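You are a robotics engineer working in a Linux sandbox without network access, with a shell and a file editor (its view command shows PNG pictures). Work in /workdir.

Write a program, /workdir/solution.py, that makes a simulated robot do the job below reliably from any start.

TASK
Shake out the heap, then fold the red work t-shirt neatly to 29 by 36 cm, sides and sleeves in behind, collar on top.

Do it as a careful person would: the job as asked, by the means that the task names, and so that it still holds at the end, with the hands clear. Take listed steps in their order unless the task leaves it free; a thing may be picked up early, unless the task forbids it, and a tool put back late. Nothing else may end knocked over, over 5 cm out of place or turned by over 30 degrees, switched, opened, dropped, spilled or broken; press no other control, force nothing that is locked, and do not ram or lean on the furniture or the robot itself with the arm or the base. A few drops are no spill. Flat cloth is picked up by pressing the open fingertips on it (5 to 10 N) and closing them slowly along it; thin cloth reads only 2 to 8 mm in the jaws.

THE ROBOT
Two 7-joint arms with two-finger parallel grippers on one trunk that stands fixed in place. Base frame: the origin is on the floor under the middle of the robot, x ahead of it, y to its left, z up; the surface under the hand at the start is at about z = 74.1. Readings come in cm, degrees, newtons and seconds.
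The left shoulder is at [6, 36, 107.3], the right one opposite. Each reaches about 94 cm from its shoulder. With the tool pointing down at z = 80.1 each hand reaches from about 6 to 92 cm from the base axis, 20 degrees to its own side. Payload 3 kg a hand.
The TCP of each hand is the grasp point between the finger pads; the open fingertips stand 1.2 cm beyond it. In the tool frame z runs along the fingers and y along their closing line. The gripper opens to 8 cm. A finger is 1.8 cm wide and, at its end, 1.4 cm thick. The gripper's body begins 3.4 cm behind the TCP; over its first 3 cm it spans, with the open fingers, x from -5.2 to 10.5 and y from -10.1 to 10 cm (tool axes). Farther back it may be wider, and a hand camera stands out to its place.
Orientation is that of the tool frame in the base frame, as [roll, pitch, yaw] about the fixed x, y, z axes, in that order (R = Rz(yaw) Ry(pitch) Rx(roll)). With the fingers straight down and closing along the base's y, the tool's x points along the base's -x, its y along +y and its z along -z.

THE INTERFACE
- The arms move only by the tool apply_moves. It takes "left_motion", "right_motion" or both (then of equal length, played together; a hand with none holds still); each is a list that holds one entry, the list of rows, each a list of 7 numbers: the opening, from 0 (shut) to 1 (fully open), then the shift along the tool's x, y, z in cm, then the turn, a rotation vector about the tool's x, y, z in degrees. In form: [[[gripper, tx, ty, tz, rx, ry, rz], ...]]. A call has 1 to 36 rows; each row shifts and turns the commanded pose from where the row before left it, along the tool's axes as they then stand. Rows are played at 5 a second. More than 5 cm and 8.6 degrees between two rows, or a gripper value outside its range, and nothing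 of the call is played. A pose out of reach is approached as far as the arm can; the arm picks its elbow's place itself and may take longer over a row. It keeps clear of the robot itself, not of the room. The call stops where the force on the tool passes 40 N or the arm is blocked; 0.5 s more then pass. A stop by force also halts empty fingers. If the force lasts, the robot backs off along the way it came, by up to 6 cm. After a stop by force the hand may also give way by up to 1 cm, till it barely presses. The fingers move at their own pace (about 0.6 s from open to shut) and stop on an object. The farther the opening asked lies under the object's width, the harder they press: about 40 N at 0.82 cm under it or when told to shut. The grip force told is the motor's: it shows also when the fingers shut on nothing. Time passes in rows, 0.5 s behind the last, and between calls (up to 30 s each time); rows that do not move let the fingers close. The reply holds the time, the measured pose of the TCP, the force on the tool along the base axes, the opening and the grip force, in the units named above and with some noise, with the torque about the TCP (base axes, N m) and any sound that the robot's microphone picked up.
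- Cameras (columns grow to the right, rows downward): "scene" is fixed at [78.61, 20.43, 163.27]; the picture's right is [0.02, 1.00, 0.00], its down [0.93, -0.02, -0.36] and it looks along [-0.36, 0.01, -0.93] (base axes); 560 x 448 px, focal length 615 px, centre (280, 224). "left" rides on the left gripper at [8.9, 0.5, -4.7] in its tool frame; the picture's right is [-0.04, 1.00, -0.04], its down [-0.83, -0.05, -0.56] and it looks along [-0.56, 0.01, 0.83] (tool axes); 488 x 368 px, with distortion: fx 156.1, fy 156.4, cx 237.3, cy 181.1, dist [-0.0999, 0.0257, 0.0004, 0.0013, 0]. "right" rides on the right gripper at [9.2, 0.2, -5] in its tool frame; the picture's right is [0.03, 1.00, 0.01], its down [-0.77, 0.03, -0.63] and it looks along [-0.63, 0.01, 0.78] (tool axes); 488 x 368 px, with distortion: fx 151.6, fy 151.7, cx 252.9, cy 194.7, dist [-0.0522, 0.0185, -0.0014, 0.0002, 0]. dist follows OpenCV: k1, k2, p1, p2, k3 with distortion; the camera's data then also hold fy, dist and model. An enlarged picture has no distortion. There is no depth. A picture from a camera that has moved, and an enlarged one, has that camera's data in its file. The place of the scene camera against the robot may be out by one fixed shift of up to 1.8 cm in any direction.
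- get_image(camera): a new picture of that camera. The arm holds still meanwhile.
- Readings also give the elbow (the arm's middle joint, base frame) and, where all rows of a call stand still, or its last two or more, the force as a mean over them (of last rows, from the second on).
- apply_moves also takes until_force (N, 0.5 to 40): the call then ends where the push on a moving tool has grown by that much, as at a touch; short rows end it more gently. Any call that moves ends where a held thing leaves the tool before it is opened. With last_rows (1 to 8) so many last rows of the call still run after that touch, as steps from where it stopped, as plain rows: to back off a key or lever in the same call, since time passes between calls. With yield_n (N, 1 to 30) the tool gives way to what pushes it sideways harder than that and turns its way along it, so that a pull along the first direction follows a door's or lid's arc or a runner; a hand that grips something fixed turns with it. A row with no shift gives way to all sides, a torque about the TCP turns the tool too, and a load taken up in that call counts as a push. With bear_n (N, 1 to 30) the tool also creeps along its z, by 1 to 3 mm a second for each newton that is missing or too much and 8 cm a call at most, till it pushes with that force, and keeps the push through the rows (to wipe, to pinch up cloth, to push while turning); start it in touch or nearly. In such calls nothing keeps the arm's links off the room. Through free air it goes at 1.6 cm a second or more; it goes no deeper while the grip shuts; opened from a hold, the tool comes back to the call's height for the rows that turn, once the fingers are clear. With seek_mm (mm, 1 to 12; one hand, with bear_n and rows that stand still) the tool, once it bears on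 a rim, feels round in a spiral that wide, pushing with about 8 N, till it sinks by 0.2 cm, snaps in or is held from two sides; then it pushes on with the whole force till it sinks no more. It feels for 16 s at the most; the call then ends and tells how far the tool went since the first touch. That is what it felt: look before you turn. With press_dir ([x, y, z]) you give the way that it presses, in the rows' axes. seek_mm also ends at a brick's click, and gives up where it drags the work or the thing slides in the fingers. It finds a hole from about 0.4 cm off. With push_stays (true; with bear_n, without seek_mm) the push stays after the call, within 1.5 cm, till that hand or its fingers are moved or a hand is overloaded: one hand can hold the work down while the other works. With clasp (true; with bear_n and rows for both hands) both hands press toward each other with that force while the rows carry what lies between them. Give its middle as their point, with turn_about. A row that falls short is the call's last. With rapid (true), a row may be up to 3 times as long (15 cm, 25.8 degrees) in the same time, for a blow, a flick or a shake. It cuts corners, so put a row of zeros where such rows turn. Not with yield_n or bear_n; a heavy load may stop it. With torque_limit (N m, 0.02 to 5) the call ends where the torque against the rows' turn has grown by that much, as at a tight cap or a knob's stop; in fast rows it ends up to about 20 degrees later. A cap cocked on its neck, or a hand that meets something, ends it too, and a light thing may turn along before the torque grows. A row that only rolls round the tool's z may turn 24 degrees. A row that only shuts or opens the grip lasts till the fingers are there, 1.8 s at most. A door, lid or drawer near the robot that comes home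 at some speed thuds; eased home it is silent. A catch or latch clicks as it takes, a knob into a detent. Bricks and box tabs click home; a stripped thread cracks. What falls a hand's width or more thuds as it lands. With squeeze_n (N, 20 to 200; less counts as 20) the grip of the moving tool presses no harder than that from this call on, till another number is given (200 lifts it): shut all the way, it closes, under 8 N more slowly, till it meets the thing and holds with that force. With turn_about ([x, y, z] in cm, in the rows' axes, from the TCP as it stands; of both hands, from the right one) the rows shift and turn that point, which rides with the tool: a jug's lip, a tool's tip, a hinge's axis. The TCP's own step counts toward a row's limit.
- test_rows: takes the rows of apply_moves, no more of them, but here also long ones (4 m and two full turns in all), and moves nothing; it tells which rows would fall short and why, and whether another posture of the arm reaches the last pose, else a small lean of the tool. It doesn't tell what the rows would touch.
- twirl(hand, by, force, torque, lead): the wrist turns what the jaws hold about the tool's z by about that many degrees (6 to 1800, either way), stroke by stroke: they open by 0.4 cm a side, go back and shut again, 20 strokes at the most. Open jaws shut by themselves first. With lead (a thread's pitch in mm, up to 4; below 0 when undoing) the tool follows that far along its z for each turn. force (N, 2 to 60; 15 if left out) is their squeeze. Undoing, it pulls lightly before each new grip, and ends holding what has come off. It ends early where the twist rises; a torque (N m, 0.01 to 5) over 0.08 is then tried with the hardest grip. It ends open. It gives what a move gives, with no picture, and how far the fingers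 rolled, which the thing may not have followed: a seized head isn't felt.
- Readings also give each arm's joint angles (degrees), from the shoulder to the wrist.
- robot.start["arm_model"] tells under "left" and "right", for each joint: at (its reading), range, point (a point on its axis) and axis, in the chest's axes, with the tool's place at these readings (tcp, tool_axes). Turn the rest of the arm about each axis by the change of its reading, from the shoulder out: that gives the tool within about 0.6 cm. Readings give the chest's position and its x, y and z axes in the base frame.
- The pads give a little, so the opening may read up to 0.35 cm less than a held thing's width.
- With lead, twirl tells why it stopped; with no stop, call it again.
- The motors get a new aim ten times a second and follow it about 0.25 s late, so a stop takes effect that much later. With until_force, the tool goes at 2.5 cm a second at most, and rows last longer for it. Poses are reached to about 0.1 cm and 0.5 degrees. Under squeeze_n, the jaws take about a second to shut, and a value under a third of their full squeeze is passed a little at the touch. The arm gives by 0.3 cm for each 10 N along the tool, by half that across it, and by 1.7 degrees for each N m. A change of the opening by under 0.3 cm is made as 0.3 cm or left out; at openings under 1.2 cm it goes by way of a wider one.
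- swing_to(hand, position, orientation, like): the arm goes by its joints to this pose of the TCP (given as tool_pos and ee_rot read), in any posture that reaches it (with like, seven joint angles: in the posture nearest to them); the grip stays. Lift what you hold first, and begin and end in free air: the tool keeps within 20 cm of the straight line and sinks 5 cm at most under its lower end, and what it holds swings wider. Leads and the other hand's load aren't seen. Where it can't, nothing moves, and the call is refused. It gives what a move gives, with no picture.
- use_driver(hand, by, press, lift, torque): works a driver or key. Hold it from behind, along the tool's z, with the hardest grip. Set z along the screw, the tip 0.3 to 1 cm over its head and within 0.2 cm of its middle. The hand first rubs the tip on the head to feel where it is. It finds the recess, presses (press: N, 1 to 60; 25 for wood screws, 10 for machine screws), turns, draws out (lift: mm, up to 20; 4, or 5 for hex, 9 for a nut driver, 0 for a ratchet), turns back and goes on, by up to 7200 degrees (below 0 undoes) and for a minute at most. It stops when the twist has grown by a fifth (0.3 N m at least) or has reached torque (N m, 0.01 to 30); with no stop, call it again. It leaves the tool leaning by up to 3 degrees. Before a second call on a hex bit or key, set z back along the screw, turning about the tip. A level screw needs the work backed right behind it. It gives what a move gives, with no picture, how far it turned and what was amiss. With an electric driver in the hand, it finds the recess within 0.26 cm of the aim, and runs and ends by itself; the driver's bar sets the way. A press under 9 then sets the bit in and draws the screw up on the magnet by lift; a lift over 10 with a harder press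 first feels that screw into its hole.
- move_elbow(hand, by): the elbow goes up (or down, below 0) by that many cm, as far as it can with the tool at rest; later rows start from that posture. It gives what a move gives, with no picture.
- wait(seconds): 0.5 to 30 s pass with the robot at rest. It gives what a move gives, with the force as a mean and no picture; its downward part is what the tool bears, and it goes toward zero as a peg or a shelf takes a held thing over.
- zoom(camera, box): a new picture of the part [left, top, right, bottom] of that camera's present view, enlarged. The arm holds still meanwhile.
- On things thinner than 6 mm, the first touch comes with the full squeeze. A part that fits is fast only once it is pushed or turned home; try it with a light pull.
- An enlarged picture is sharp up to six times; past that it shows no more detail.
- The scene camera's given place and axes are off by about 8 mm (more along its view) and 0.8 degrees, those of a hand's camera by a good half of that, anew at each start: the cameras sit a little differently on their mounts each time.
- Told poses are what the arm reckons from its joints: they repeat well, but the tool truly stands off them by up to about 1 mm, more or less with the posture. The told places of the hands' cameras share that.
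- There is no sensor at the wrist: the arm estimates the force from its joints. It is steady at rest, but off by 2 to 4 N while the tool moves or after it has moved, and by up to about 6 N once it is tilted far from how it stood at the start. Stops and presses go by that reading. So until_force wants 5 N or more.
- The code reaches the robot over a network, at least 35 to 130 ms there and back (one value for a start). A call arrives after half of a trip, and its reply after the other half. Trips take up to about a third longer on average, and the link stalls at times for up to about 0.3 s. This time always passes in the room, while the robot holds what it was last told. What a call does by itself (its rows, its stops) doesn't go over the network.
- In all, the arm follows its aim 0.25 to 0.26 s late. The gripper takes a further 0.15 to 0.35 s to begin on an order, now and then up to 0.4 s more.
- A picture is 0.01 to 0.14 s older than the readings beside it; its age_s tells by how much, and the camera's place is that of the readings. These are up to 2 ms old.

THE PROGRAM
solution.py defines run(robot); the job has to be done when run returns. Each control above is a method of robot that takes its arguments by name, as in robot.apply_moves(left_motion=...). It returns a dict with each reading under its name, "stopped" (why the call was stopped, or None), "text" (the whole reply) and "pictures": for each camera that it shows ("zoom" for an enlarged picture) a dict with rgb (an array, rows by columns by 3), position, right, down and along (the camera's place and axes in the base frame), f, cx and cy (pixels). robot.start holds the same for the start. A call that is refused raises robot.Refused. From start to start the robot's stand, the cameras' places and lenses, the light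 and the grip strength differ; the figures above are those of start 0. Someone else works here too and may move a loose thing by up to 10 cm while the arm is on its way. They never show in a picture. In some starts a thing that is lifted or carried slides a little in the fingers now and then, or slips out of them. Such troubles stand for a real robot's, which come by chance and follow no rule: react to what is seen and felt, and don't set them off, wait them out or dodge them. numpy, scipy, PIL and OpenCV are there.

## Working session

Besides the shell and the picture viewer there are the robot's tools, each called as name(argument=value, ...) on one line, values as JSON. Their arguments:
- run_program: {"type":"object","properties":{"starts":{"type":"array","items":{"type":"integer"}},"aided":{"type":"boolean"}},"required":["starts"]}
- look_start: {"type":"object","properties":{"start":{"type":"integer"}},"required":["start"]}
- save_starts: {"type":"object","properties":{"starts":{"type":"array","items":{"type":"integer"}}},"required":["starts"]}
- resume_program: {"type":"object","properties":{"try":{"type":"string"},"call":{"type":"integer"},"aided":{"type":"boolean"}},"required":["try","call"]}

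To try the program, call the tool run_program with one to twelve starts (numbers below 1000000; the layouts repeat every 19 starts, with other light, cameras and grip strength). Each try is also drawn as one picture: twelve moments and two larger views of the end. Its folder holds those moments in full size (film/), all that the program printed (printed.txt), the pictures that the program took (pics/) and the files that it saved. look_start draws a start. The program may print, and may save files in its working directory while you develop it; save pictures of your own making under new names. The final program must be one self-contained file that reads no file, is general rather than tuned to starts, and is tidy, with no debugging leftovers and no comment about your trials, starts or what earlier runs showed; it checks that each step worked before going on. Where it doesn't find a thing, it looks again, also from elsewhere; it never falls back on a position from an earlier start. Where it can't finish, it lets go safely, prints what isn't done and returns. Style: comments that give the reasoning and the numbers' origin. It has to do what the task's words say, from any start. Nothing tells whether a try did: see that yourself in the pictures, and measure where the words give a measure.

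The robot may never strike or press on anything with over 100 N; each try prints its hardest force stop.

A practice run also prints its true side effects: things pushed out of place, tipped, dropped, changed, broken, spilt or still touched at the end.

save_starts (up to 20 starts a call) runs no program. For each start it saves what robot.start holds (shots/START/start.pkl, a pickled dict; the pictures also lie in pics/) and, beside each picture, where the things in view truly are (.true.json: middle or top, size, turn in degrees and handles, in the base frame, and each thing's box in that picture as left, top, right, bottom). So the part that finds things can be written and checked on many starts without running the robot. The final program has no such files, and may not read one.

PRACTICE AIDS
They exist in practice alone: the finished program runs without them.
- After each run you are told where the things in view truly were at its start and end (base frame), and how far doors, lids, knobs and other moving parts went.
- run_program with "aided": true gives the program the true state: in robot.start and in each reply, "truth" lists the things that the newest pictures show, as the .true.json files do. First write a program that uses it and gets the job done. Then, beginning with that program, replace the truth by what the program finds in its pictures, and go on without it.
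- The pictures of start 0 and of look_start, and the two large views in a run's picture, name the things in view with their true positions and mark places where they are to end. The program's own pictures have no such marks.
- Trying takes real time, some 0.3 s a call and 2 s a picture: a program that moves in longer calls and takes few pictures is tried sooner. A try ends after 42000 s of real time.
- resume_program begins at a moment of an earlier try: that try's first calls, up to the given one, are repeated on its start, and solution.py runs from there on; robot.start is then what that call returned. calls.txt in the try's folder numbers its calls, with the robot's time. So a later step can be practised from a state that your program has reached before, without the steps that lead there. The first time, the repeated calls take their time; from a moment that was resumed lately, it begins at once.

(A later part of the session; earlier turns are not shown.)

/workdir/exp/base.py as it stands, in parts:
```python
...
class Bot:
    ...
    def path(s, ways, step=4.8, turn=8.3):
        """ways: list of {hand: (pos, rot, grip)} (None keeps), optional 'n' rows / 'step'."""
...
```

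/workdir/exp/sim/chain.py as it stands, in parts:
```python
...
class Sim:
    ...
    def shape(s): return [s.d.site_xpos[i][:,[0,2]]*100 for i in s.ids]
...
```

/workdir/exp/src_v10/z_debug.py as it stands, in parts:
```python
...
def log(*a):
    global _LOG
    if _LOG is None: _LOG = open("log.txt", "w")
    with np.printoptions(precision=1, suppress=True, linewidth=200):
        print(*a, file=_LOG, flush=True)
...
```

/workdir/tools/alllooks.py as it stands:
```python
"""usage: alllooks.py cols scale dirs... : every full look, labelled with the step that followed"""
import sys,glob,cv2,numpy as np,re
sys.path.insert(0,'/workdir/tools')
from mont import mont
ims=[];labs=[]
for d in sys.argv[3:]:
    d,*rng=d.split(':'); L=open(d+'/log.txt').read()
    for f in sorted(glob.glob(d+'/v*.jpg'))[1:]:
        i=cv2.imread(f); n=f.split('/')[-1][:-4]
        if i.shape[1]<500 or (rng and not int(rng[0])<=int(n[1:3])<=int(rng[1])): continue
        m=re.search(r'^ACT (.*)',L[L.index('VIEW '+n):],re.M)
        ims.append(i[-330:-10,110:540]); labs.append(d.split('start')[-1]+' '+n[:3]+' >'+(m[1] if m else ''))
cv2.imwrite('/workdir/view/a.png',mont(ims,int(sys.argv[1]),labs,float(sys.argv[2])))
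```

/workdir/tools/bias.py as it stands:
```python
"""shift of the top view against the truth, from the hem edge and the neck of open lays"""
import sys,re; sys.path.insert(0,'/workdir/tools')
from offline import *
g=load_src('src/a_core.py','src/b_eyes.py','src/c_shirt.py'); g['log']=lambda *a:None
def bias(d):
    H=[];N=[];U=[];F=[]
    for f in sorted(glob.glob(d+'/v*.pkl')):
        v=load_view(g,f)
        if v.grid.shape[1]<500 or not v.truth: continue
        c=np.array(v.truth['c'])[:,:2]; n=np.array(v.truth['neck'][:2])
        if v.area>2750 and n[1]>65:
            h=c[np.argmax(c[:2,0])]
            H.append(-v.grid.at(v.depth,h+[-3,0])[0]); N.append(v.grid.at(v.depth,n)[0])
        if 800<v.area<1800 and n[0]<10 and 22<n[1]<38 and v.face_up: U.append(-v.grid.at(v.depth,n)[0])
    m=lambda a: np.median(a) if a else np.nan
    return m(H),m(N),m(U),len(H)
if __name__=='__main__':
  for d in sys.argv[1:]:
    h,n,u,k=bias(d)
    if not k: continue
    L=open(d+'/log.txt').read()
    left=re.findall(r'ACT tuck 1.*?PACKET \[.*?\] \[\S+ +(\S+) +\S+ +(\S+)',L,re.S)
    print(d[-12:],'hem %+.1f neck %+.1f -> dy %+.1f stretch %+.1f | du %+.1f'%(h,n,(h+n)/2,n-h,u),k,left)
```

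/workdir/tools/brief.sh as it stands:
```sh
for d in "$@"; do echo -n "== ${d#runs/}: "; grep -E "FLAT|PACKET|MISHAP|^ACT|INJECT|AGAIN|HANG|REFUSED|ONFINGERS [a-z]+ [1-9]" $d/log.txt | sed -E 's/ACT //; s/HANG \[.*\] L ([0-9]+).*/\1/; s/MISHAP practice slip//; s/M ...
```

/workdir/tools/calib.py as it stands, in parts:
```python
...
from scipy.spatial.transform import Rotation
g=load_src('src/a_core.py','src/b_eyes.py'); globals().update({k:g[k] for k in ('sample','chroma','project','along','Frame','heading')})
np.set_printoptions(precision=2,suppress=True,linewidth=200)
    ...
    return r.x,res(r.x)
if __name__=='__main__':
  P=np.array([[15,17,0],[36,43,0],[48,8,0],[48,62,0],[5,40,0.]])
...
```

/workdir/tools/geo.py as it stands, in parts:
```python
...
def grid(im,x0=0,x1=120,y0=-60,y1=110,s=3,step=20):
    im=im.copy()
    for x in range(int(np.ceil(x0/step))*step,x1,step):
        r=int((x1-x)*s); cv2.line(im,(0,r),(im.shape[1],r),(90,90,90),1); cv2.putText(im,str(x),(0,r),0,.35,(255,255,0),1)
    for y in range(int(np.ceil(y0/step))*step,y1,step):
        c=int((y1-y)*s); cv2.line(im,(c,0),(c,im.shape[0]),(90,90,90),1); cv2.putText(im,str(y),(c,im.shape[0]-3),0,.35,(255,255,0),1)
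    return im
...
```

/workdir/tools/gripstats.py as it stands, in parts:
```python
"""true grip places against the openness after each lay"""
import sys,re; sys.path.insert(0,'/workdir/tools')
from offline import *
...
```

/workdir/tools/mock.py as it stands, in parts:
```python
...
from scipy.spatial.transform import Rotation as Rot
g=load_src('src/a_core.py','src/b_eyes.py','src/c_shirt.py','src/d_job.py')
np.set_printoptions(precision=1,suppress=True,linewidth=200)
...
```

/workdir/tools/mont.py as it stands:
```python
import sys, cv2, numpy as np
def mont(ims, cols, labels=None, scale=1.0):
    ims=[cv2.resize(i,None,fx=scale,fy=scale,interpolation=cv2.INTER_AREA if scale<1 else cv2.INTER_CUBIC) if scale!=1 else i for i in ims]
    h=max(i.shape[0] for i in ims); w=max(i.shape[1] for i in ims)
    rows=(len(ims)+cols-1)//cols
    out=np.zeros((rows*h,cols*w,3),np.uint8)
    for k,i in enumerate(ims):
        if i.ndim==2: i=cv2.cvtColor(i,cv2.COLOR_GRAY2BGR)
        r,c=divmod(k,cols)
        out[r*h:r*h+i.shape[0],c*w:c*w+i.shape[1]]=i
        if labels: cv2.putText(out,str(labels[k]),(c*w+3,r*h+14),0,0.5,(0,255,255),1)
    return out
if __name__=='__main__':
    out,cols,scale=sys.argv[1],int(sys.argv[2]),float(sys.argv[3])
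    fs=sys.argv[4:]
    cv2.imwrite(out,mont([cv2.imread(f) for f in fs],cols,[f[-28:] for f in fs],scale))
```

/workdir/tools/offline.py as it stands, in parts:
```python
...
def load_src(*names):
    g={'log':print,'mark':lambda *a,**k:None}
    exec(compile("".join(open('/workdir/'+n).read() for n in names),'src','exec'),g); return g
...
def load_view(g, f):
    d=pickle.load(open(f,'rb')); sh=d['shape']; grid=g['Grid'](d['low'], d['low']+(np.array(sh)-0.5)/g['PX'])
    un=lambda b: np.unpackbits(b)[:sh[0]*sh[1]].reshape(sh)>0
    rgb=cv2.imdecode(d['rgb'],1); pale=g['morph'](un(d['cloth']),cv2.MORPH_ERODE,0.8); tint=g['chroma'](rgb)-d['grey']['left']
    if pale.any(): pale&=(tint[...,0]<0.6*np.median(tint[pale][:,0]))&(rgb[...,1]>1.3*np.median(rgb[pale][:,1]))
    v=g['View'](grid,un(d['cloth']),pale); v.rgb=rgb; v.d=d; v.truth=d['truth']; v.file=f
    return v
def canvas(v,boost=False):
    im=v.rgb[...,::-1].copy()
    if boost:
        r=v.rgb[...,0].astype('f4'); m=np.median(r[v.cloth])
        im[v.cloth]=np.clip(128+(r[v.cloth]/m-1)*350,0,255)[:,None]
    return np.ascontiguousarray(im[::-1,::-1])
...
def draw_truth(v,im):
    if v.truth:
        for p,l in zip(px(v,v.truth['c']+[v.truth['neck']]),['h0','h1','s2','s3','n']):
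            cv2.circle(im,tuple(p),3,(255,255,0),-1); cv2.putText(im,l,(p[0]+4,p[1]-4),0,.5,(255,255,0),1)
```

run_program(starts=[300,303,306,112,400,401,402,403,404,405,406,407], aided=true)

```text
start 300: the program ran to its end; ended at 426 s after 161 calls; force stops 0; side effects: none; picture: runs/024_start300/film.png
truly, at the start (base frame, cm): red work t-shirt middle [53.9, 36.3, 78.0], its own corners (two of the hem, then the upper outer ends) [[56.0, 27.2, 74.0], [51.9, 37.1, 73.8], [67.4, 30.2, 74.8], [49.0, 28.7, 73.7]], the middle of its top edge [55.4, 47.6, 74.1], 12% lying open
truly, at the end (base frame, cm): red work t-shirt middle [51.8, 23.0, 75.1], its own corners (two of the hem, then the upper outer ends) [[38.6, 22.0, 74.9], [39.0, 27.4, 73.8], [46.2, 22.0, 73.7], [50.1, 23.8, 74.3]], the middle of its top edge [33.8, 18.9, 73.8], 29% lying open
The shirt is folded, collar on top, to 30.6 by 35.7 cm.
real 4836

start 303: the program ran to its end; ended at 844 s after 335 calls; force stops 0; side effects: none; picture: runs/024_start303/film.png
truly, at the start (base frame, cm): red work t-shirt middle [54.7, 36.7, 77.4], its own corners (two of the hem, then the upper outer ends) [[56.8, 27.5, 73.4], [52.7, 37.5, 73.2], [68.2, 30.5, 74.2], [49.8, 29.1, 73.1]], the middle of its top edge [56.3, 48.0, 73.5], 12% lying open
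truly, at the end (base frame, cm): red work t-shirt middle [52.2, 23.9, 74.3], its own corners (two of the hem, then the upper outer ends) [[37.7, 17.9, 74.0], [40.4, 29.8, 74.7], [46.1, 21.1, 73.1], [50.1, 27.9, 74.4]], the middle of its top edge [35.2, 18.5, 73.5], 29% lying open
Starting again: folded, the shirt is not neat (27.7 by 37.0 cm).
The shirt is folded, collar on top, to 29.1 by 35.8 cm.
real 8007

start 306: the program ran to its end; ended at 441 s after 161 calls; force stops 0; side effects: none; picture: runs/024_start306/film.png
truly, at the start (base frame, cm): red work t-shirt middle [69.9, 20.8, 78.2], its own corners (two of the hem, then the upper outer ends) [[70.5, 30.1, 74.2], [71.6, 19.5, 74.0], [58.7, 30.5, 75.0], [76.8, 26.7, 73.9]], the middle of its top edge [65.2, 10.4, 74.3], 12% lying open
truly, at the end (base frame, cm): red work t-shirt middle [58.7, 8.3, 75.1], its own corners (two of the hem, then the upper outer ends) [[42.5, 7.9, 74.3], [44.6, 15.4, 74.0], [53.6, 6.3, 73.9], [57.9, 13.1, 75.5]], the middle of its top edge [40.7, 8.8, 74.1], 28% lying open
The shirt is folded, collar on top, to 28.2 by 35.5 cm.
real 5167

start 112: the program ran to its end; ended at 522 s after 215 calls; force stops 0; side effects: none; picture: runs/024_start112/film.png
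truly, at the start (base frame, cm): red work t-shirt middle [63.7, 19.2, 78.4], its own corners (two of the hem, then the upper outer ends) [[61.0, 8.2, 74.9], [59.6, 19.2, 74.6], [74.8, 12.7, 75.8], [54.1, 12.0, 74.6]], the middle of its top edge [65.9, 30.0, 74.8], 13% lying open
truly, at the end (base frame, cm): red work t-shirt middle [55.6, 5.0, 75.8], its own corners (two of the hem, then the upper outer ends) [[43.9, 6.3, 74.8], [43.6, 11.6, 75.0], [49.3, 1.7, 74.6], [54.0, 8.8, 75.1]], the middle of its top edge [36.8, 4.7, 74.7], 27% lying open
The shirt is folded, collar on top, to 27.7 by 34.8 cm.
real 5860

start 400: the program ran to its end; ended at 414 s after 161 calls; force stops 0; side effects: none; picture: runs/024_start400/film.png
truly, at the start (base frame, cm): red work t-shirt middle [62.9, 23.5, 78.0], its own corners (two of the hem, then the upper outer ends) [[63.1, 14.1, 74.0], [61.1, 24.7, 73.8], [74.9, 14.7, 74.8], [56.6, 17.0, 73.7]], the middle of its top edge [66.7, 34.2, 74.1], 12% lying open
truly, at the end (base frame, cm): red work t-shirt middle [57.1, 11.5, 74.8], its own corners (two of the hem, then the upper outer ends) [[43.0, 9.3, 74.2], [43.2, 19.8, 73.8], [51.4, 9.1, 73.7], [54.4, 15.7, 75.1]], the middle of its top edge [38.5, 10.2, 73.8], 28% lying open
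The shirt is folded, collar on top, to 28.8 by 35.7 cm.
real 4489

start 401: the program ran to its end; ended at 878 s after 348 calls; force stops 0; side effects: none; picture: runs/024_start401/film.png
truly, at the start (base frame, cm): red work t-shirt middle [69.9, 20.8, 78.2], its own corners (two of the hem, then the upper outer ends) [[70.5, 30.1, 74.2], [71.6, 19.5, 74.0], [58.7, 30.5, 75.0], [76.8, 26.7, 73.9]], the middle of its top edge [65.2, 10.4, 74.3], 12% lying open
truly, at the end (base frame, cm): red work t-shirt middle [50.0, 24.5, 75.0], its own corners (two of the hem, then the upper outer ends) [[53.4, 57.2, 74.4], [50.2, 58.4, 74.0], [50.5, 12.7, 76.5], [64.7, 10.6, 74.7]], the middle of its top edge [38.2, -10.2, 75.5], 39% lying open
Not done: the shirt is not neatly folded to 29 by 36 cm. It is left loose.
real 9116

start 402: the program ran to its end; ended at 462 s after 188 calls; force stops 0; side effects: none; picture: runs/024_start402/film.png
truly, at the start (base frame, cm): red work t-shirt middle [65.1, 18.0, 78.3], its own corners (two of the hem, then the upper outer ends) [[64.5, 8.6, 74.2], [63.4, 19.3, 74.0], [76.3, 8.2, 75.1], [58.2, 12.1, 74.0]], the middle of its top edge [69.8, 28.4, 74.3], 12% lying open
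truly, at the end (base frame, cm): red work t-shirt middle [58.5, 5.2, 74.9], its own corners (two of the hem, then the upper outer ends) [[44.2, 3.4, 74.0], [45.5, 11.2, 74.0], [51.6, 0.9, 74.0], [57.4, 9.8, 74.8]], the middle of its top edge [40.5, 6.8, 74.1], 28% lying open
The shirt is folded, collar on top, to 28.5 by 35.0 cm.
real 5738

start 403: the program ran to its end; ended at 454 s after 192 calls; force stops 0; side effects: none; picture: runs/024_start403/film.png
truly, at the start (base frame, cm): red work t-shirt middle [61.9, 14.3, 78.0], its own corners (two of the hem, then the upper outer ends) [[63.7, 6.4, 74.2], [65.6, 17.3, 74.2], [70.2, 7.1, 74.2], [56.6, 10.0, 74.1]], the middle of its top edge [70.7, 26.9, 74.4], 14% lying open
truly, at the end (base frame, cm): red work t-shirt middle [56.0, 2.9, 75.8], its own corners (two of the hem, then the upper outer ends) [[50.3, 7.1, 76.0], [44.7, 5.4, 74.2], [47.9, 3.0, 74.1], [54.2, 2.0, 76.3]], the middle of its top edge [37.6, 5.6, 74.3], 28% lying open
Letting go and looking again: stopped in row 4 (right hand): the held thing left the tool; the commanded pose is now the measured one.
The shirt is folded, collar on top, to 28.3 by 36.2 cm.
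real 5569

start 404: the program ran to its end; ended at 414 s after 162 calls; force stops 0; side effects: none; picture: runs/024_start404/film.png
truly, at the start (base frame, cm): red work t-shirt middle [60.0, 32.1, 78.6], its own corners (two of the hem, then the upper outer ends) [[61.0, 40.0, 74.9], [64.6, 34.5, 75.0], [49.0, 41.7, 76.0], [68.0, 42.7, 74.9]], the middle of its top edge [60.0, 23.5, 75.2], 14% lying open
truly, at the end (base frame, cm): red work t-shirt middle [54.5, 19.2, 75.9], its own corners (two of the hem, then the upper outer ends) [[39.7, 16.4, 75.0], [40.4, 23.4, 75.0], [49.8, 16.2, 74.9], [52.1, 23.0, 75.6]], the middle of its top edge [36.8, 15.6, 75.0], 28% lying open
The shirt is folded, collar on top, to 28.0 by 34.8 cm.
real 4499

start 405: the program ran to its end; ended at 359 s after 144 calls; force stops 0; side effects: none; picture: runs/024_start405/film.png
truly, at the start (base frame, cm): red work t-shirt middle [62.4, 23.7, 77.1], its own corners (two of the hem, then the upper outer ends) [[65.8, 32.1, 73.4], [67.6, 21.2, 73.3], [52.7, 27.9, 74.0], [72.7, 28.7, 73.2]], the middle of its top edge [54.0, 10.8, 73.7], 14% lying open
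truly, at the end (base frame, cm): red work t-shirt middle [56.9, 8.9, 74.6], its own corners (two of the hem, then the upper outer ends) [[46.3, 12.8, 74.0], [58.4, 9.4, 73.7], [49.8, 6.5, 73.2], [51.6, 11.4, 73.6]], the middle of its top edge [38.5, 8.1, 73.3], 28% lying open
The shirt is folded, collar on top, to 28.8 by 34.8 cm.
real 4028

start 406: the program ran to its end; ended at 534 s after 220 calls; force stops 0; side effects: none; picture: runs/024_start406/film.png
truly, at the start (base frame, cm): red work t-shirt middle [59.1, 30.7, 78.5], its own corners (two of the hem, then the upper outer ends) [[60.4, 21.4, 74.4], [57.2, 31.7, 74.3], [72.0, 23.4, 75.3], [53.5, 23.5, 74.2]], the middle of its top edge [61.6, 41.8, 74.5], 12% lying open
truly, at the end (base frame, cm): red work t-shirt middle [57.0, 15.5, 75.4], its own corners (two of the hem, then the upper outer ends) [[40.6, 9.9, 74.6], [57.8, 15.0, 74.8], [51.3, 13.2, 74.2], [52.0, 19.1, 75.0]], the middle of its top edge [38.4, 14.5, 74.3], 28% lying open
The shirt is folded, collar on top, to 28.8 by 35.6 cm.
real 5881

start 407: the program ran to its end; ended at 444 s after 175 calls; force stops 0; side effects: none; picture: runs/024_start407/film.png
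truly, at the start (base frame, cm): red work t-shirt middle [64.4, 26.8, 78.3], its own corners (two of the hem, then the upper outer ends) [[64.0, 36.1, 74.2], [66.2, 25.6, 74.0], [52.2, 35.3, 75.0], [70.6, 33.4, 74.0]], the middle of its top edge [60.9, 16.0, 74.3], 12% lying open
truly, at the end (base frame, cm): red work t-shirt middle [55.1, 15.3, 75.2], its own corners (two of the hem, then the upper outer ends) [[45.9, 19.7, 74.8], [40.8, 24.3, 74.0], [48.6, 15.6, 74.0], [51.9, 18.5, 74.3]], the middle of its top edge [37.0, 11.4, 74.0], 28% lying open
Letting go and looking again: stopped in row 18 (left hand): the held thing left the tool; the commanded pose is now the measured one.
The shirt is folded, collar on top, to 29.2 by 35.3 cm.
real 4789
```

```bash
cd /workdir && python tools/final.py >/dev/null; sh tools/brief.sh runs/024_* | cut -c1-900; grep -h CALIB runs/024_*/log.txt; python tools/bias.py runs/024_* | cut -c1-120; python tools/foldseq.py 1.1 runs/024_*
```

```text
== 024_start112: R46 R76 St R73 St R76 St Sp Sp F[66.2 45.9 0.8] 0.895 half_fold P [180. 36. 53.7 27. 26.5] fill 0.86 dent 1.84 tuck 1 P [181. 36.1 40.9 13.6 26.6] fill 0.88 dent 1.1 tuck -1 P [181.2 34.8 27.7 15.1 13. ] fill 0.94 dent 1.0 
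== 024_start300: R74 St Sp F[65.8 43.5 3.8] 0.866 Sp Sp F[67.6 46.5 1.5] 0.934 half_fold P [179.1 35. 61.4 26.1 30.9] fill 0.8 dent 2.61 tuck 1 P [177.7 35.7 48.6 14.9 31. ] fill 0.81 dent 2.5 tuck -1 P [178.7 35.7 30.6 16.7 14. ] fill 0.91 dent 1.0 
== 024_start303: R72 St Sp REFUSED swing_to step/look/shed/swing swing_to was refused (it found no way there; nothing moved) F[ 66.3 46.5 1.7] 0.917 half_fold P [180. 37.3 57.4 27.9 25.9] fill 0.82 dent 2.5 tuck 1 P [180. 37.5 41.2 14.1 25.7] fill 0.87 dent 1.42 tuck -1 P [180.1 37. 27.7 16.2 11.8] fill 0.95 dent 1.22 R51 R76 St R74 St R77 St Sp F[ 65. 45. 2.2] 0.877 Sp Sp F[67.4 47.4 1.6] 0.937 half_fold P [180. 35.7 56.3 28.6 25.7] fill 0.83 dent 2.35 tuck 1 P [180.6 36.3 42. 14.8 25.7] fill 0.87 dent 0.94 tuck -1 P [179.9 35.8 29.1 16.2 13. ] fill 0.94 dent 0.5 
== 024_start306: R68 St Sp F[63. 42.6 8.5] 0.789 Sp Sp F[67.8 47.3 2. ] 0.932 half_fold P [178.7 35.6 59. 27.2 28.1] fill 0.82 dent 1.69 tuck 1 P [179.2 35.7 44.5 14.1 28.2] fill 0.84 dent 1.7 tuck -1 P [178.8 35.5 28.2 15.2 13.4] fill 0.94 dent 0.75 
== 024_start400: R74 St Sp F[66.1 43.3 1.2] 0.881 Sp Sp F[ 67.5 45.7 1.1] 0.924 half_fold P [178.7 36. 54.3 26.4 25.7] fill 0.84 dent 1.57 tuck 1 P [180. 36. 41.4 14.7 25.4] fill 0.88 dent 1.0 tuck -1 P [180.7 35.7 28.8 16. 13.1] fill 0.94 dent 1.0 
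== 024_start401: R71 St Sp F[61. 43.3 7.7] 0.77 Sp Sp F[64.5 45.5 6.9] 0.833 R76 St R75 St Sp R70 St R75 St Sp R73 St R74 St R75 St 
== 024_start402: R73 St R76 St R78 St Sp F[66.4 48.1 5.3] 0.904 half_fold P [180. 35.5 56.3 27.6 26. ] fill 0.84 dent 1.89 tuck 1 P [181.1 35.1 41.2 13.3 26.3] fill 0.88 dent 1.65 tuck -1 AGAIN 0.39 P [180.7 35. 28.5 14.8 14.2] fill 0.95 dent 0.75 
== 024_start403: R68 St SLIPr4 R72 St R79 St Sp F[65.6 47.2 3.4] 0.894 half_fold P [178.9 36. 54.5 29.3 24. ] fill 0.85 dent 2.99 tuck 1 AGAIN 0.34 AGAIN 0.34 P [177.5 35.8 37.5 13.7 23.2] fill 0.9 dent 1.26 tuck -1 P [177.3 36.2 28.3 14.9 13.7] fill 0.94 dent 0.5 
== 024_start404: R73 St Sp F[64.9 45.2 4.9] 0.872 Sp Sp F[ 67. 45. 0. ] 0.904 half_fold P [178. 35. 53.2 27.8 23.7] fill 0.85 dent 2.53 tuck 1 P [180.8 35. 37.7 13.5 23.9] fill 0.93 dent 1.0 tuck -1 P [181.7 34.8 28. 14.5 13.8] fill 0.94 dent 0.5 
== 024_start405: R60 St Sp Sp F[ 65.5 48.8 2.7] 0.94 half_fold P [179.5 37.3 54.1 22.8 27.4] fill 0.83 dent 2.33 tuck 1 P [180. 36.2 42.2 13.8 27.1] fill 0.87 dent 1.75 tuck -1 P [180.1 34.8 28.8 15.3 13.5] fill 0.96 dent 0.75 
== 024_start406: R73 St REFUSED swing_to step/look/shed/swing swing_to was refused (it found no way there; nothing moved) R72 St R78 St Sp F[66.4 44.3 2.2] 0.883 Sp Sp F[68.5 48.3 2. ] 0.97 half_fold P [180.6 35.7 56.7 29.2 25.7] fill 0.85 dent 2.68 tuck 1 P [181.1 35.5 39.7 13.7 25.1] fill 0.89 dent 1.42 tuck -1 P [181.2 35.6 28.8 14.2 14.4] fill 0.94 dent 0.75 
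== 024_start407: RSLIPl18 R67 St Sp F[64.1 44.4 3.6] 0.852 Sp Sp F[ 66.7 46.5 1.1] 0.911 half_fold P [179.4 34.7 52.7 22.6 28.2] fill 0.87 dent 1.75 tuck 1 P [179.4 35. 43. 15.2 27.5] fill 0.91 dent 1.22 tuck -1 P [180. 35.3 29.2 16.3 13. ] fill 0.92 dent 0.25 
  CALIB [0.15, -0.62, -0.2, -0.14, -0.55, -0.41, 0.56, 1.03, 0.31, -0.15] 223 198
  CALIB [0.26, 0.11, -0.42, -0.04, 0.36, 0.04, -0.03, -1.5, 0.58, 1.89] 246 236
  CALIB [-0.25, -0.13, -0.4, 0.14, -0.52, 0.3, -0.64, 0.14, -0.28, 2.83] 204 191
  CALIB [0.06, -0.01, 0.12, -0.06, 0.38, -0.63, 0.88, -1.44, 1.12, 0.04] 249 240
  CALIB [-0.6, -0.03, -0.04, 0.1, -0.34, -0.51, 0.62, 0.65, 0.58, 1.35] 241 219
  CALIB [-0.44, 0.19, 0.53, -0.26, -0.26, -0.12, -0.23, 0.76, 0.56, 0.58] 236 221
  CALIB [-0.28, -0.19, -0.04, -0.01, 0.05, 0.02, 0.49, -0.02, 0.17, -0.11] 220 216
  CALIB [-0.38, -0.25, -0.34, -0.04, -0.23, -0.21, 0.61, 0.2, 0.68, 1.03] 226 214
  CALIB [-0.07, -0.13, 0.42, 0.08, -0.49, 0.42, 0.63, 1.58, -0.37, -0.59] 238 229
  CALIB [-0.18, 0.14, 0.38, 0.49, 0.09, -0.21, 0.48, -0.51, 0.35, 1.43] 210 207
  CALIB [-0.21, -0.08, -0.37, -0.0, 0.09, -0.16, 0.01, -0.57, 0.27, 1.4] 216 212
  CALIB [-0.23, 0.33, 0.48, -0.48, -0.29, -0.16, -0.91, 0.51, 0.4, 1.11] 237 221
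024_start112 hem +0.0 neck -0.3 -> dy -0.1 stretch -0.3 | du +0.3 2 [('36.1', '13.6')]
024_start300 hem -0.1 neck -0.0 -> dy -0.1 stretch +0.0 | du +0.2 3 [('35.7', '14.9')]
024_start303 hem -0.1 neck -0.1 -> dy -0.1 stretch +0.0 | du -0.0 4 [('37.5', '14.1'), ('36.3', '14.8')]
024_start306 hem +0.1 neck -0.0 -> dy +0.0 stretch -0.1 | du +0.2 2 [('35.7', '14.1')]
024_start400 hem -0.1 neck -0.0 -> dy -0.1 stretch +0.1 | du +0.2 3 [('36.', '14.7')]
024_start401 hem -4.4 neck +0.0 -> dy -2.2 stretch +4.5 | du +nan 2 []
024_start402 hem -0.6 neck -0.1 -> dy -0.3 stretch +0.5 | du +0.3 1 [('35.1', '13.3')]
024_start403 hem -0.5 neck +0.2 -> dy -0.2 stretch +0.7 | du +0.1 1 [('35.8', '13.7')]
024_start404 hem +0.3 neck -0.4 -> dy -0.1 stretch -0.6 | du +0.3 3 [('35.', '13.5')]
024_start405 hem -0.6 neck +0.0 -> dy -0.3 stretch +0.6 | du -0.0 2 [('36.2', '13.8')]
024_start406 hem -0.4 neck -0.0 -> dy -0.2 stretch +0.4 | du -0.2 3 [('35.5', '13.7')]
024_start407 hem -0.1 neck -0.2 -> dy -0.2 stretch -0.1 | du +0.1 3 [('35.', '15.2')]
112 v11 F 66.2 45.9 0.8 0.895 | L36.0 W53.7 27.0/26.5 f0.86 | L36.1 W40.9 13.6/26.6 f0.88 | L34.8 W27.7 15.1/13.0 f0.94
300 v07 F 67.6 46.5 1.5 0.934 | L35.0 W61.4 26.1/30.9 f0.80 | L35.7 W48.6 14.9/31.0 f0.81 | L35.7 W30.6 16.7/14.0 f0.91
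303 v05 F 66.3 46.5 1.7 0.917 | L37.3 W57.4 27.9/25.9 f0.82 | L37.5 W41.2 14.1/25.7 f0.87 | L37.0 W27.7 16.2/11.8 f0.95
303 v18 F 67.4 47.4 1.6 0.937 | L35.7 W56.3 28.6/25.7 f0.83 | L36.3 W42.0 14.8/25.7 f0.87 | L35.8 W29.1 16.2/13.0 f0.94
306 v07 F 67.8 47.3 2.0 0.932 | L35.6 W59.0 27.2/28.1 f0.82 | L35.7 W44.5 14.1/28.2 f0.84 | L35.5 W28.2 15.2/13.4 f0.94
400 v07 F 67.5 45.7 1.1 0.924 | L36.0 W54.3 26.4/25.7 f0.84 | L36.0 W41.4 14.7/25.4 f0.88 | L35.7 W28.8 16.0/13.1 f0.94
402 v09 F 66.4 48.1 5.3 0.904 | L35.5 W56.3 27.6/26.0 f0.84 | L35.1 W41.2 13.3/26.3 f0.88 | L35.0 W28.5 14.8/14.2 f0.95
403 v09 F 65.6 47.2 3.4 0.894 | L36.0 W54.5 29.3/24.0 f0.85 | L35.8 W37.5 13.7/23.2 f0.90 | L36.2 W28.3 14.9/13.7 f0.94
404 v07 F 67.0 45.0 0.0 0.904 | L35.0 W53.2 27.8/23.7 f0.85 | L35.0 W37.7 13.5/23.9 f0.93 | L34.8 W28.0 14.5/13.8 f0.94
405 v06 F 65.5 48.8 2.7 0.940 | L37.3 W54.1 22.8/27.4 f0.83 | L36.2 W42.2 13.8/27.1 f0.87 | L34.8 W28.8 15.3/13.5 f0.96
406 v11 F 68.5 48.3 2.0 0.970 | L35.7 W56.7 29.2/25.7 f0.85 | L35.5 W39.7 13.7/25.1 f0.89 | L35.6 W28.8 14.2/14.4 f0.94
407 v08 F 66.7 46.5 1.1 0.911 | L34.7 W52.7 22.6/28.2 f0.87 | L35.0 W43.0 15.2/27.5 f0.91 | L35.3 W29.2 16.3/13.0 f0.92
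```

View /workdir/view/a.png

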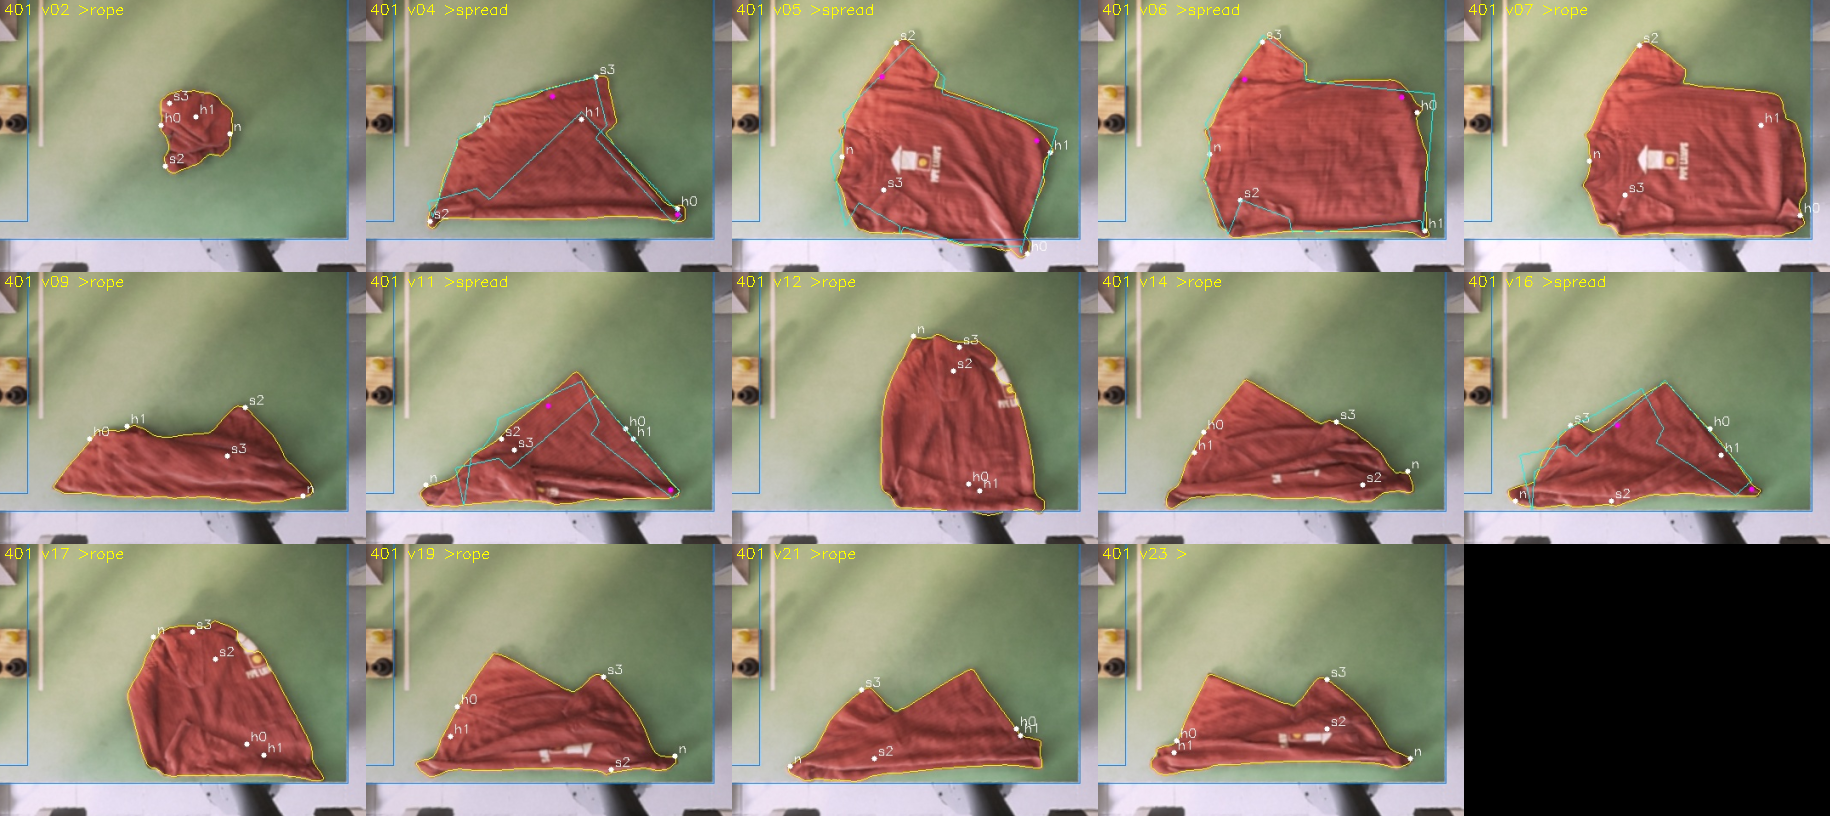

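```bash
cd /workdir && python tools/alllooks.py 5 0.85 runs/024_start401; grep -E "VIEW|FIT|ACT|HANG|TAUT|FLAT" runs/024_start401/log.txt | cut -c1-110 | tr '\n' ';' | sed 's/  */ /g; s/VIEW/\nVIEW/g' | cut -c1-420
```

```text
 
VIEW v01_c4 area 419 pale 1.3; 
VIEW v02_c18 area 400 pale 1.1;ACT rope; HANG [24. 34. 92.] L 71.2;ACT stretch; 
VIEW v03_c28 area 762 pale 16.4; TAUT 63.1 71.8; 
VIEW v04_c47 area 1956 pale 0.0; FIT [ 22.1 24. 134.1 0.9 4.3 -1.4] size 0.94 misfit 0.53;ACT spread; TAUT 48.7 54.9; 
VIEW v05_c67 area 2587 pale 97.8; FIT [13.2 12.2 73.8 0.9 -6.7 -8.7] size 0.888 misfit 0.81; FLAT [15.3 75.7 61. 43.3 7.7] 0.77;ACT spread; TAUT 47.4 54.0; 
VIEW v06_c87 area 2940 pale 0.1; FIT [21.2 5.1 85.2 1. 2.7 1.2] size 0.958 misfit 0.69;ACT spread; TAUT 44.8 49.7; 
VIEW v07_c107 area 2797 pale 86.1; FLAT [ 2.4 91.1 64.5 45.5 6.9] 0.833;ACT rope; HANG [24. 34. 92.] L 76.0;ACT stretch; 
VIEW v08_c117 area 986 pale 11.6; TAUT 67.8 74.9; 
VIEW v09_c135 area 1341 pale 0.6;ACT rope; HANG [24. 34. 92.] L 75.8;ACT stretch; 
VIEW v10_c145 area 995 pale 7.9; TAUT 67.7 76.7; 
VIEW v11_c163 area 1521 pale 14.2; FIT [ 19.9 22.3 131.2 0.8 4.2 1.9] size 0.834 misfit 0.75;ACT spread; TAUT 41.7 46.0; 
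VIEW v12_c183 area 1961 pale 19.1;ACT rope; HANG [24. 34. 92.] L 70.2;ACT stretch; 
VIEW v13_c194 area 922 pale 5.9; TAUT 62.0 71.6; 
VIEW v14_c212 area 1497 pale 13.1; FIT [ 23.8 70.5 232.7 0.9 3.3 0.1] size 0.852 misfit 0.82; FIT [ 23.8 70.5 232.7 0.9 3.3 0.1] size 0.852 misfit 0.82;ACT rope; HANG [24. 34. 92.] L 75.5;ACT stretch; 
VIEW v15_c222 area 763 pale 9.4; TAUT 66.0 75.2; 
VIEW v16_c240 area 1476 pale 2.1; FIT [ 23.7 30.2 131.1 0.9 6.3 4.2] size 0.865 misfit 0.95;ACT spread; TAUT 41.8 48.0; 
VIEW v17_c260 area 1867 pale 29.1; FIT [ 41.3 47.3 197.1 1. 1. -2.1] size 0.955 misfit 1.21; FIT [ 41.3 47.4 197.4 1. 1.1 -1.9] size 0.956 misfit 1.21;ACT rope; HANG [24. 34. 92.] L 73.5;ACT stretch; 
VIEW v18_c270 area 905 pale 10.6; TAUT 65.1 74.8; 
VIEW v19_c288 area 1609 pale 41.1; FIT [ 21.2 75.6 239.5 0.9 3.6 -0.1] size 0.923 misfit 1.0; FIT [ 21.1 75.7 239.7 0.9 3.5 -0.2] size 0.927 misfit 1.02; FIT [ 3.8 14.1 91.3 1. 3.6 -0.2] size 0.964 misfit 1.12; FIT [ 4.2 13.1 89.4 1. 3.7 -0.2] size 0.975 misfit 1.13; FIT [ 1.9 13.9 87.1 1. 3.7 -0.2] size 0.969 misfit 1.15; FIT [ 2. 12.9 87.7 1. 3.7 -0.2] size 0.979 misfit 1.15;ACT rope; HANG [24. 34. 92.] L 74.0;ACT 
VIEW v20_c299 area 883 pale 4.6; TAUT 66.1 72.9; 
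VIEW v21_c317 area 1402 pale 0.4;ACT rope; HANG [24. 34. 92.] L 75.5;ACT stretch; 
VIEW v22_c327 area 791 pale 0.4; TAUT 67.1 73.1; 
VIEW v23_c345 area 1318 pale 37.9;
```

View /workdir/view/a.png

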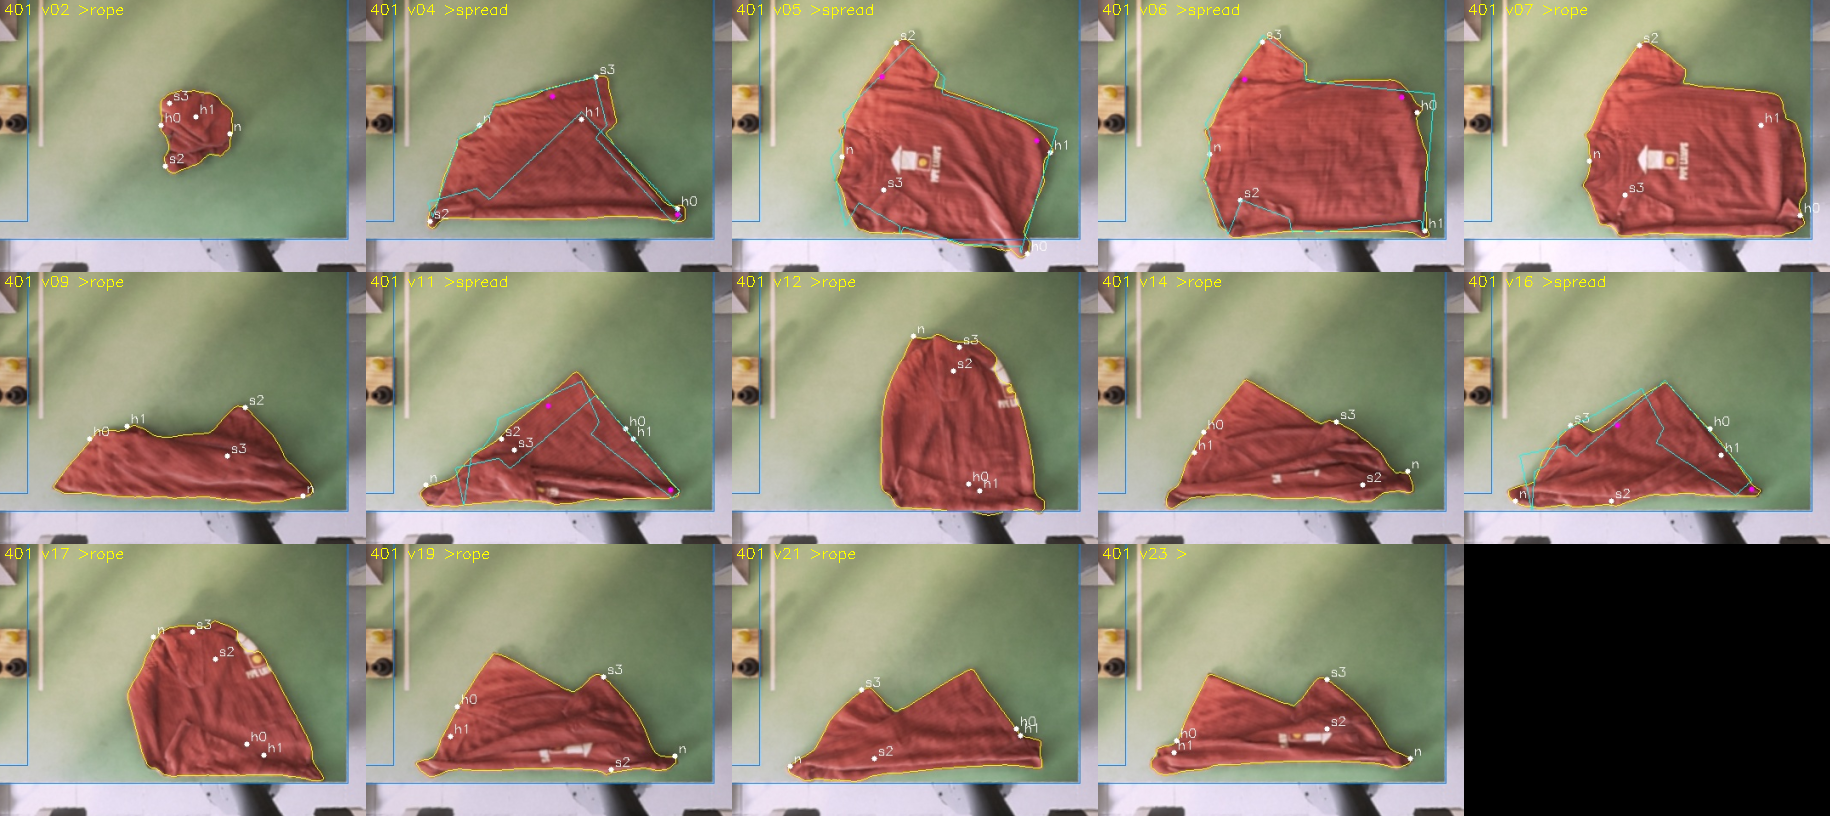

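```bash
cd /workdir; cat tools/gripstats.py; cat tools/alllooks.py; cat > tools/shakes.py <<'E'
"""every shake_out of the aided runs: view before, grip class, ends of the lay, what followed"""
import sys,re,ast; sys.path.insert(0,'/workdir/tools')
from offline import *
g=load_src('src/a_core.py','src/b_eyes.py','src/c_shirt.py','src/d_job.py'); g['log']=lambda *a:None
def looks(d):
    L=open(d+'/log.txt').read(); out=[]
    for part in L.split('  VIEW ')[1:]:
        v=load_view(g,d+'/'+part.split()[0]+'.pkl'); v.text=part
        if v.grid.shape[1]<500: out[-1].text+=part; continue
        out.append(v)
    for v in out:
        v.acts=re.findall(r'^ACT (\w+)',v.text,re.M); v.bad='MISHAP' in v.text; v.name=d.split('/')[-1].replace('_start',':')[1:]+' '+v.file.split('/')[-1][:3]
        m=re.search(r' l \[(.*?)\] F \[.*?\] gap (0\.\d+|1\.\d+)',v.text); v.grip=np.array(ast.literal_eval(m[1]))[:2] if m else None
    return out
def kind(v,p):
    c=np.array(v.truth['c']+[v.truth['neck']])[:,:2]; d=np.linalg.norm(c-p,axis=1)/[6,6,7,7,11]
    return 'hhssn'[d.argmin()] if d.min()<1 else '?'
if __name__=='__main__':
    from collections import Counter,defaultdict
    S=defaultdict(Counter); T=defaultdict(Counter)
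    for d in sys.argv[1:]:
        vs=looks(d)
        for v,w,x in zip(vs,vs[1:],vs[2:]):
            if v.acts!=['rope','stretch'] or v.bad or not w.truth: continue
            ends=kind(w,g['tip'](w,90)[0])+kind(w,g['tip'](w,-90)[0])
            res='again' if w.acts[:1]!=['spread'] else 'slip' if w.bad else 'open' if x.area>2450 else 'FALSE'
            k=('heap ' if v.area<1000 else 'open ' if v.area>2450 else 'lay  ')+kind(v,v.grip)
            S[k][ends+':'+res]+=1; T[ends][res]+=1
    for k in sorted(S): print(k,sum(S[k].values()),dict(S[k].most_common()))
    for k in sorted(T): print(k,dict(T[k]))
E
python tools/shakes.py runs/014_* runs/015_* runs/018_* runs/019_* runs/024_*
```

```text
"""true grip places against the openness after each lay"""
import sys,re; sys.path.insert(0,'/workdir/tools')
from offline import *
from bias import bias,g
rows=[]
for d in sys.argv[1:]:
    L=open(d+'/log.txt').read(); parts=re.split(r'  VIEW (v\d+_c\d+)',L); b=bias(d)
    for i in range(1,len(parts)-2,2):
        t=parts[i+1]
        if 'ACT spread' not in t or 'MISHAP' in t or 'INJECT' in t: continue
        pre=t[:t.index('/hang/')]
        m=re.findall(r'^      ([lr]) \[([-\d.]+), ([-\d.]+), ([-\d.]+)\] F \[.*?, ([-\d.]+)\] gap ([\d.]+)',pre,re.M)[-2:]
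        P={x[0]:np.array(x[1:3],float) for x in m}; G={x[0]:float(x[5]) for x in m}
        v,w=(load_view(g,f'{d}/{parts[k]}.pkl') for k in (i,i+2))
        c=np.array(v.truth['c'])[:,:2]; n=np.array(v.truth['neck'][:2])
        h=c[np.argmin(np.linalg.norm(c[:2]-P['r'],axis=1))]; s=c[2+np.argmin(np.linalg.norm(c[2:]-P['l'],axis=1))]
        e=g['unit'](s-n); q=P['l']-n
        if np.linalg.norm(h-P['r'])>20 or w.area<2400: continue
        f=g['Flat'](w)
        if f.width>56: continue
        taut=float(re.search(r'TAUT \S+ (\S+)',t)[1])
        rows.append([v.area>2500,b[0],b[1],*(P['r']-h),q@e,q@[e[1],-e[0]],G['l'],G['r'],taut,np.linalg.norm(P['l']-P['r']),v.truth['open'],w.truth['open'],f.heading-90,f.width])
R=np.array(rows,float); np.save('/tmp/grips.npy',R)
names='later hemb neckb r_du r_dv l_along l_in gl gr taut span before after head width'.split()
for later in (0,1):
    X=R[(R[:,0]==later)&np.isfinite(R[:,1])]; print('later',later,len(X))
    for k in range(1,len(names)): print('  %-8s mean %6.2f sd %5.2f  corr open %+.2f head %+.2f width %+.2f hemb %+.2f'%(names[k],X[:,k].mean(),X[:,k].std(),*(np.corrcoef(X[:,k],X[:,j])[0,1] for j in (12,13,14,1))))
"""usage: alllooks.py cols scale dirs... : every full look, labelled with the step that followed"""
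import sys,glob,cv2,numpy as np,re
sys.path.insert(0,'/workdir/tools')
from mont import mont
ims=[];labs=[]
for d in sys.argv[3:]:
    d,*rng=d.split(':'); L=open(d+'/log.txt').read()
    for f in sorted(glob.glob(d+'/v*.jpg'))[1:]:
        i=cv2.imread(f); n=f.split('/')[-1][:-4]
        if i.shape[1]<500 or (rng and not int(rng[0])<=int(n[1:3])<=int(rng[1])): continue
        m=re.search(r'^ACT (.*)',L[L.index('VIEW '+n):],re.M)
        ims.append(i[-330:-10,110:540]); labs.append(d.split('start')[-1]+' '+n[:3]+' >'+(m[1] if m else ''))
cv2.imwrite('/workdir/view/a.png',mont(ims,int(sys.argv[1]),labs,float(sys.argv[2])))Traceback (most recent call last):
  File "/workdir/tools/shakes.py", line 25, in <module>
    ends=kind(w,g['tip'](w,90)[0])+kind(w,g['tip'](w,-90)[0])
                ~~~~~~~~^^^^^^
  File "src", line 625, in tip
Mishap: no cloth is in view
```

```bash
cd /workdir && sed -i "s/or v.bad or not w.truth: continue/or v.bad or not w.truth or w.area<100: continue/" tools/shakes.py && python tools/shakes.py runs/012_* runs/014_* runs/015_* runs/018_* runs/019_* runs/024_*
```

```text
heap h 12 {'hs:again': 8, 'hn:again': 2, '?h:open': 1, 'nh:again': 1}
heap n 6 {'nh:open': 2, '?h:open': 2, 'nh:again': 1, 'sh:open': 1}
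heap s 48 {'sh:open': 30, 'sh:again': 8, 'ss:again': 7, 'sh:FALSE': 1, 'hs:again': 1, 'sh:slip': 1}
lay  ? 7 {'sh:open': 2, '?n:again': 2, '?h:open': 1, 'hn:again': 1, '?s:again': 1}
lay  h 20 {'hs:again': 17, 'h?:again': 2, '?n:again': 1}
lay  n 7 {'n?:FALSE': 2, 'nh:open': 1, '??:open': 1, 'n?:open': 1, 'sh:again': 1, 'n?:again': 1}
lay  s 50 {'sh:open': 30, 'sh:again': 6, 'ss:again': 5, 'hs:again': 4, 'sh:slip': 2, 'nh:FALSE': 1, 'hs:open': 1, '?h:open': 1}
open ? 8 {'?h:open': 4, 'hs:again': 1, 'hn:again': 1, '?h:FALSE': 1, '?n:again': 1}
open h 3 {'hn:again': 2, 'hs:FALSE': 1}
open s 2 {'sh:slip': 1, 'ss:again': 1}
?? {'open': 1}
?h {'open': 9, 'FALSE': 1}
?n {'again': 4}
?s {'again': 1}
h? {'again': 2}
hn {'again': 6}
hs {'again': 31, 'FALSE': 1, 'open': 1}
n? {'open': 1, 'FALSE': 2, 'again': 1}
nh {'again': 2, 'open': 3, 'FALSE': 1}
sh {'again': 15, 'open': 63, 'FALSE': 1, 'slip': 4}
ss {'again': 13}
```

```bash
cd /workdir && cat > tools/shakeviews.py <<'E'
import sys; sys.path.insert(0,'/workdir/tools')
from shakes import *
rows=[]
for d in sys.argv[1:]:
    vs=looks(d)
    for u,v in zip(vs,vs[1:]):
        if u.acts[-1:]==['stretch'] and not u.bad and v.truth and v.area>100:
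            ends=kind(v,g['tip'](v,90)[0])+kind(v,g['tip'](v,-90)[0])
            nxt=vs[vs.index(v)+1].area if v is not vs[-1] else 0
            rows.append((ends,v.name,v.file,v.acts[:1],v.bad,nxt))
pickle.dump(rows,open('/tmp/lays.pkl','wb'))
rows=sorted(r for r in rows if r[3]!=['spread'] or (r[5]<2450 and not r[4]))
ims=[]
for r in rows:
    v=load_view(g,r[2]); im=canvas(v); draw_truth(v,im); ims.append(im[-290:-30,130:510])
cv2.imwrite('/workdir/view/a.png',mont(ims,8,[r[0]+' '+r[1] for r in rows],0.7)); print(len(rows))
E
python tools/shakeviews.py runs/012_* runs/014_* runs/015_* runs/018_* runs/019_* runs/024_*
```

```text
90
```

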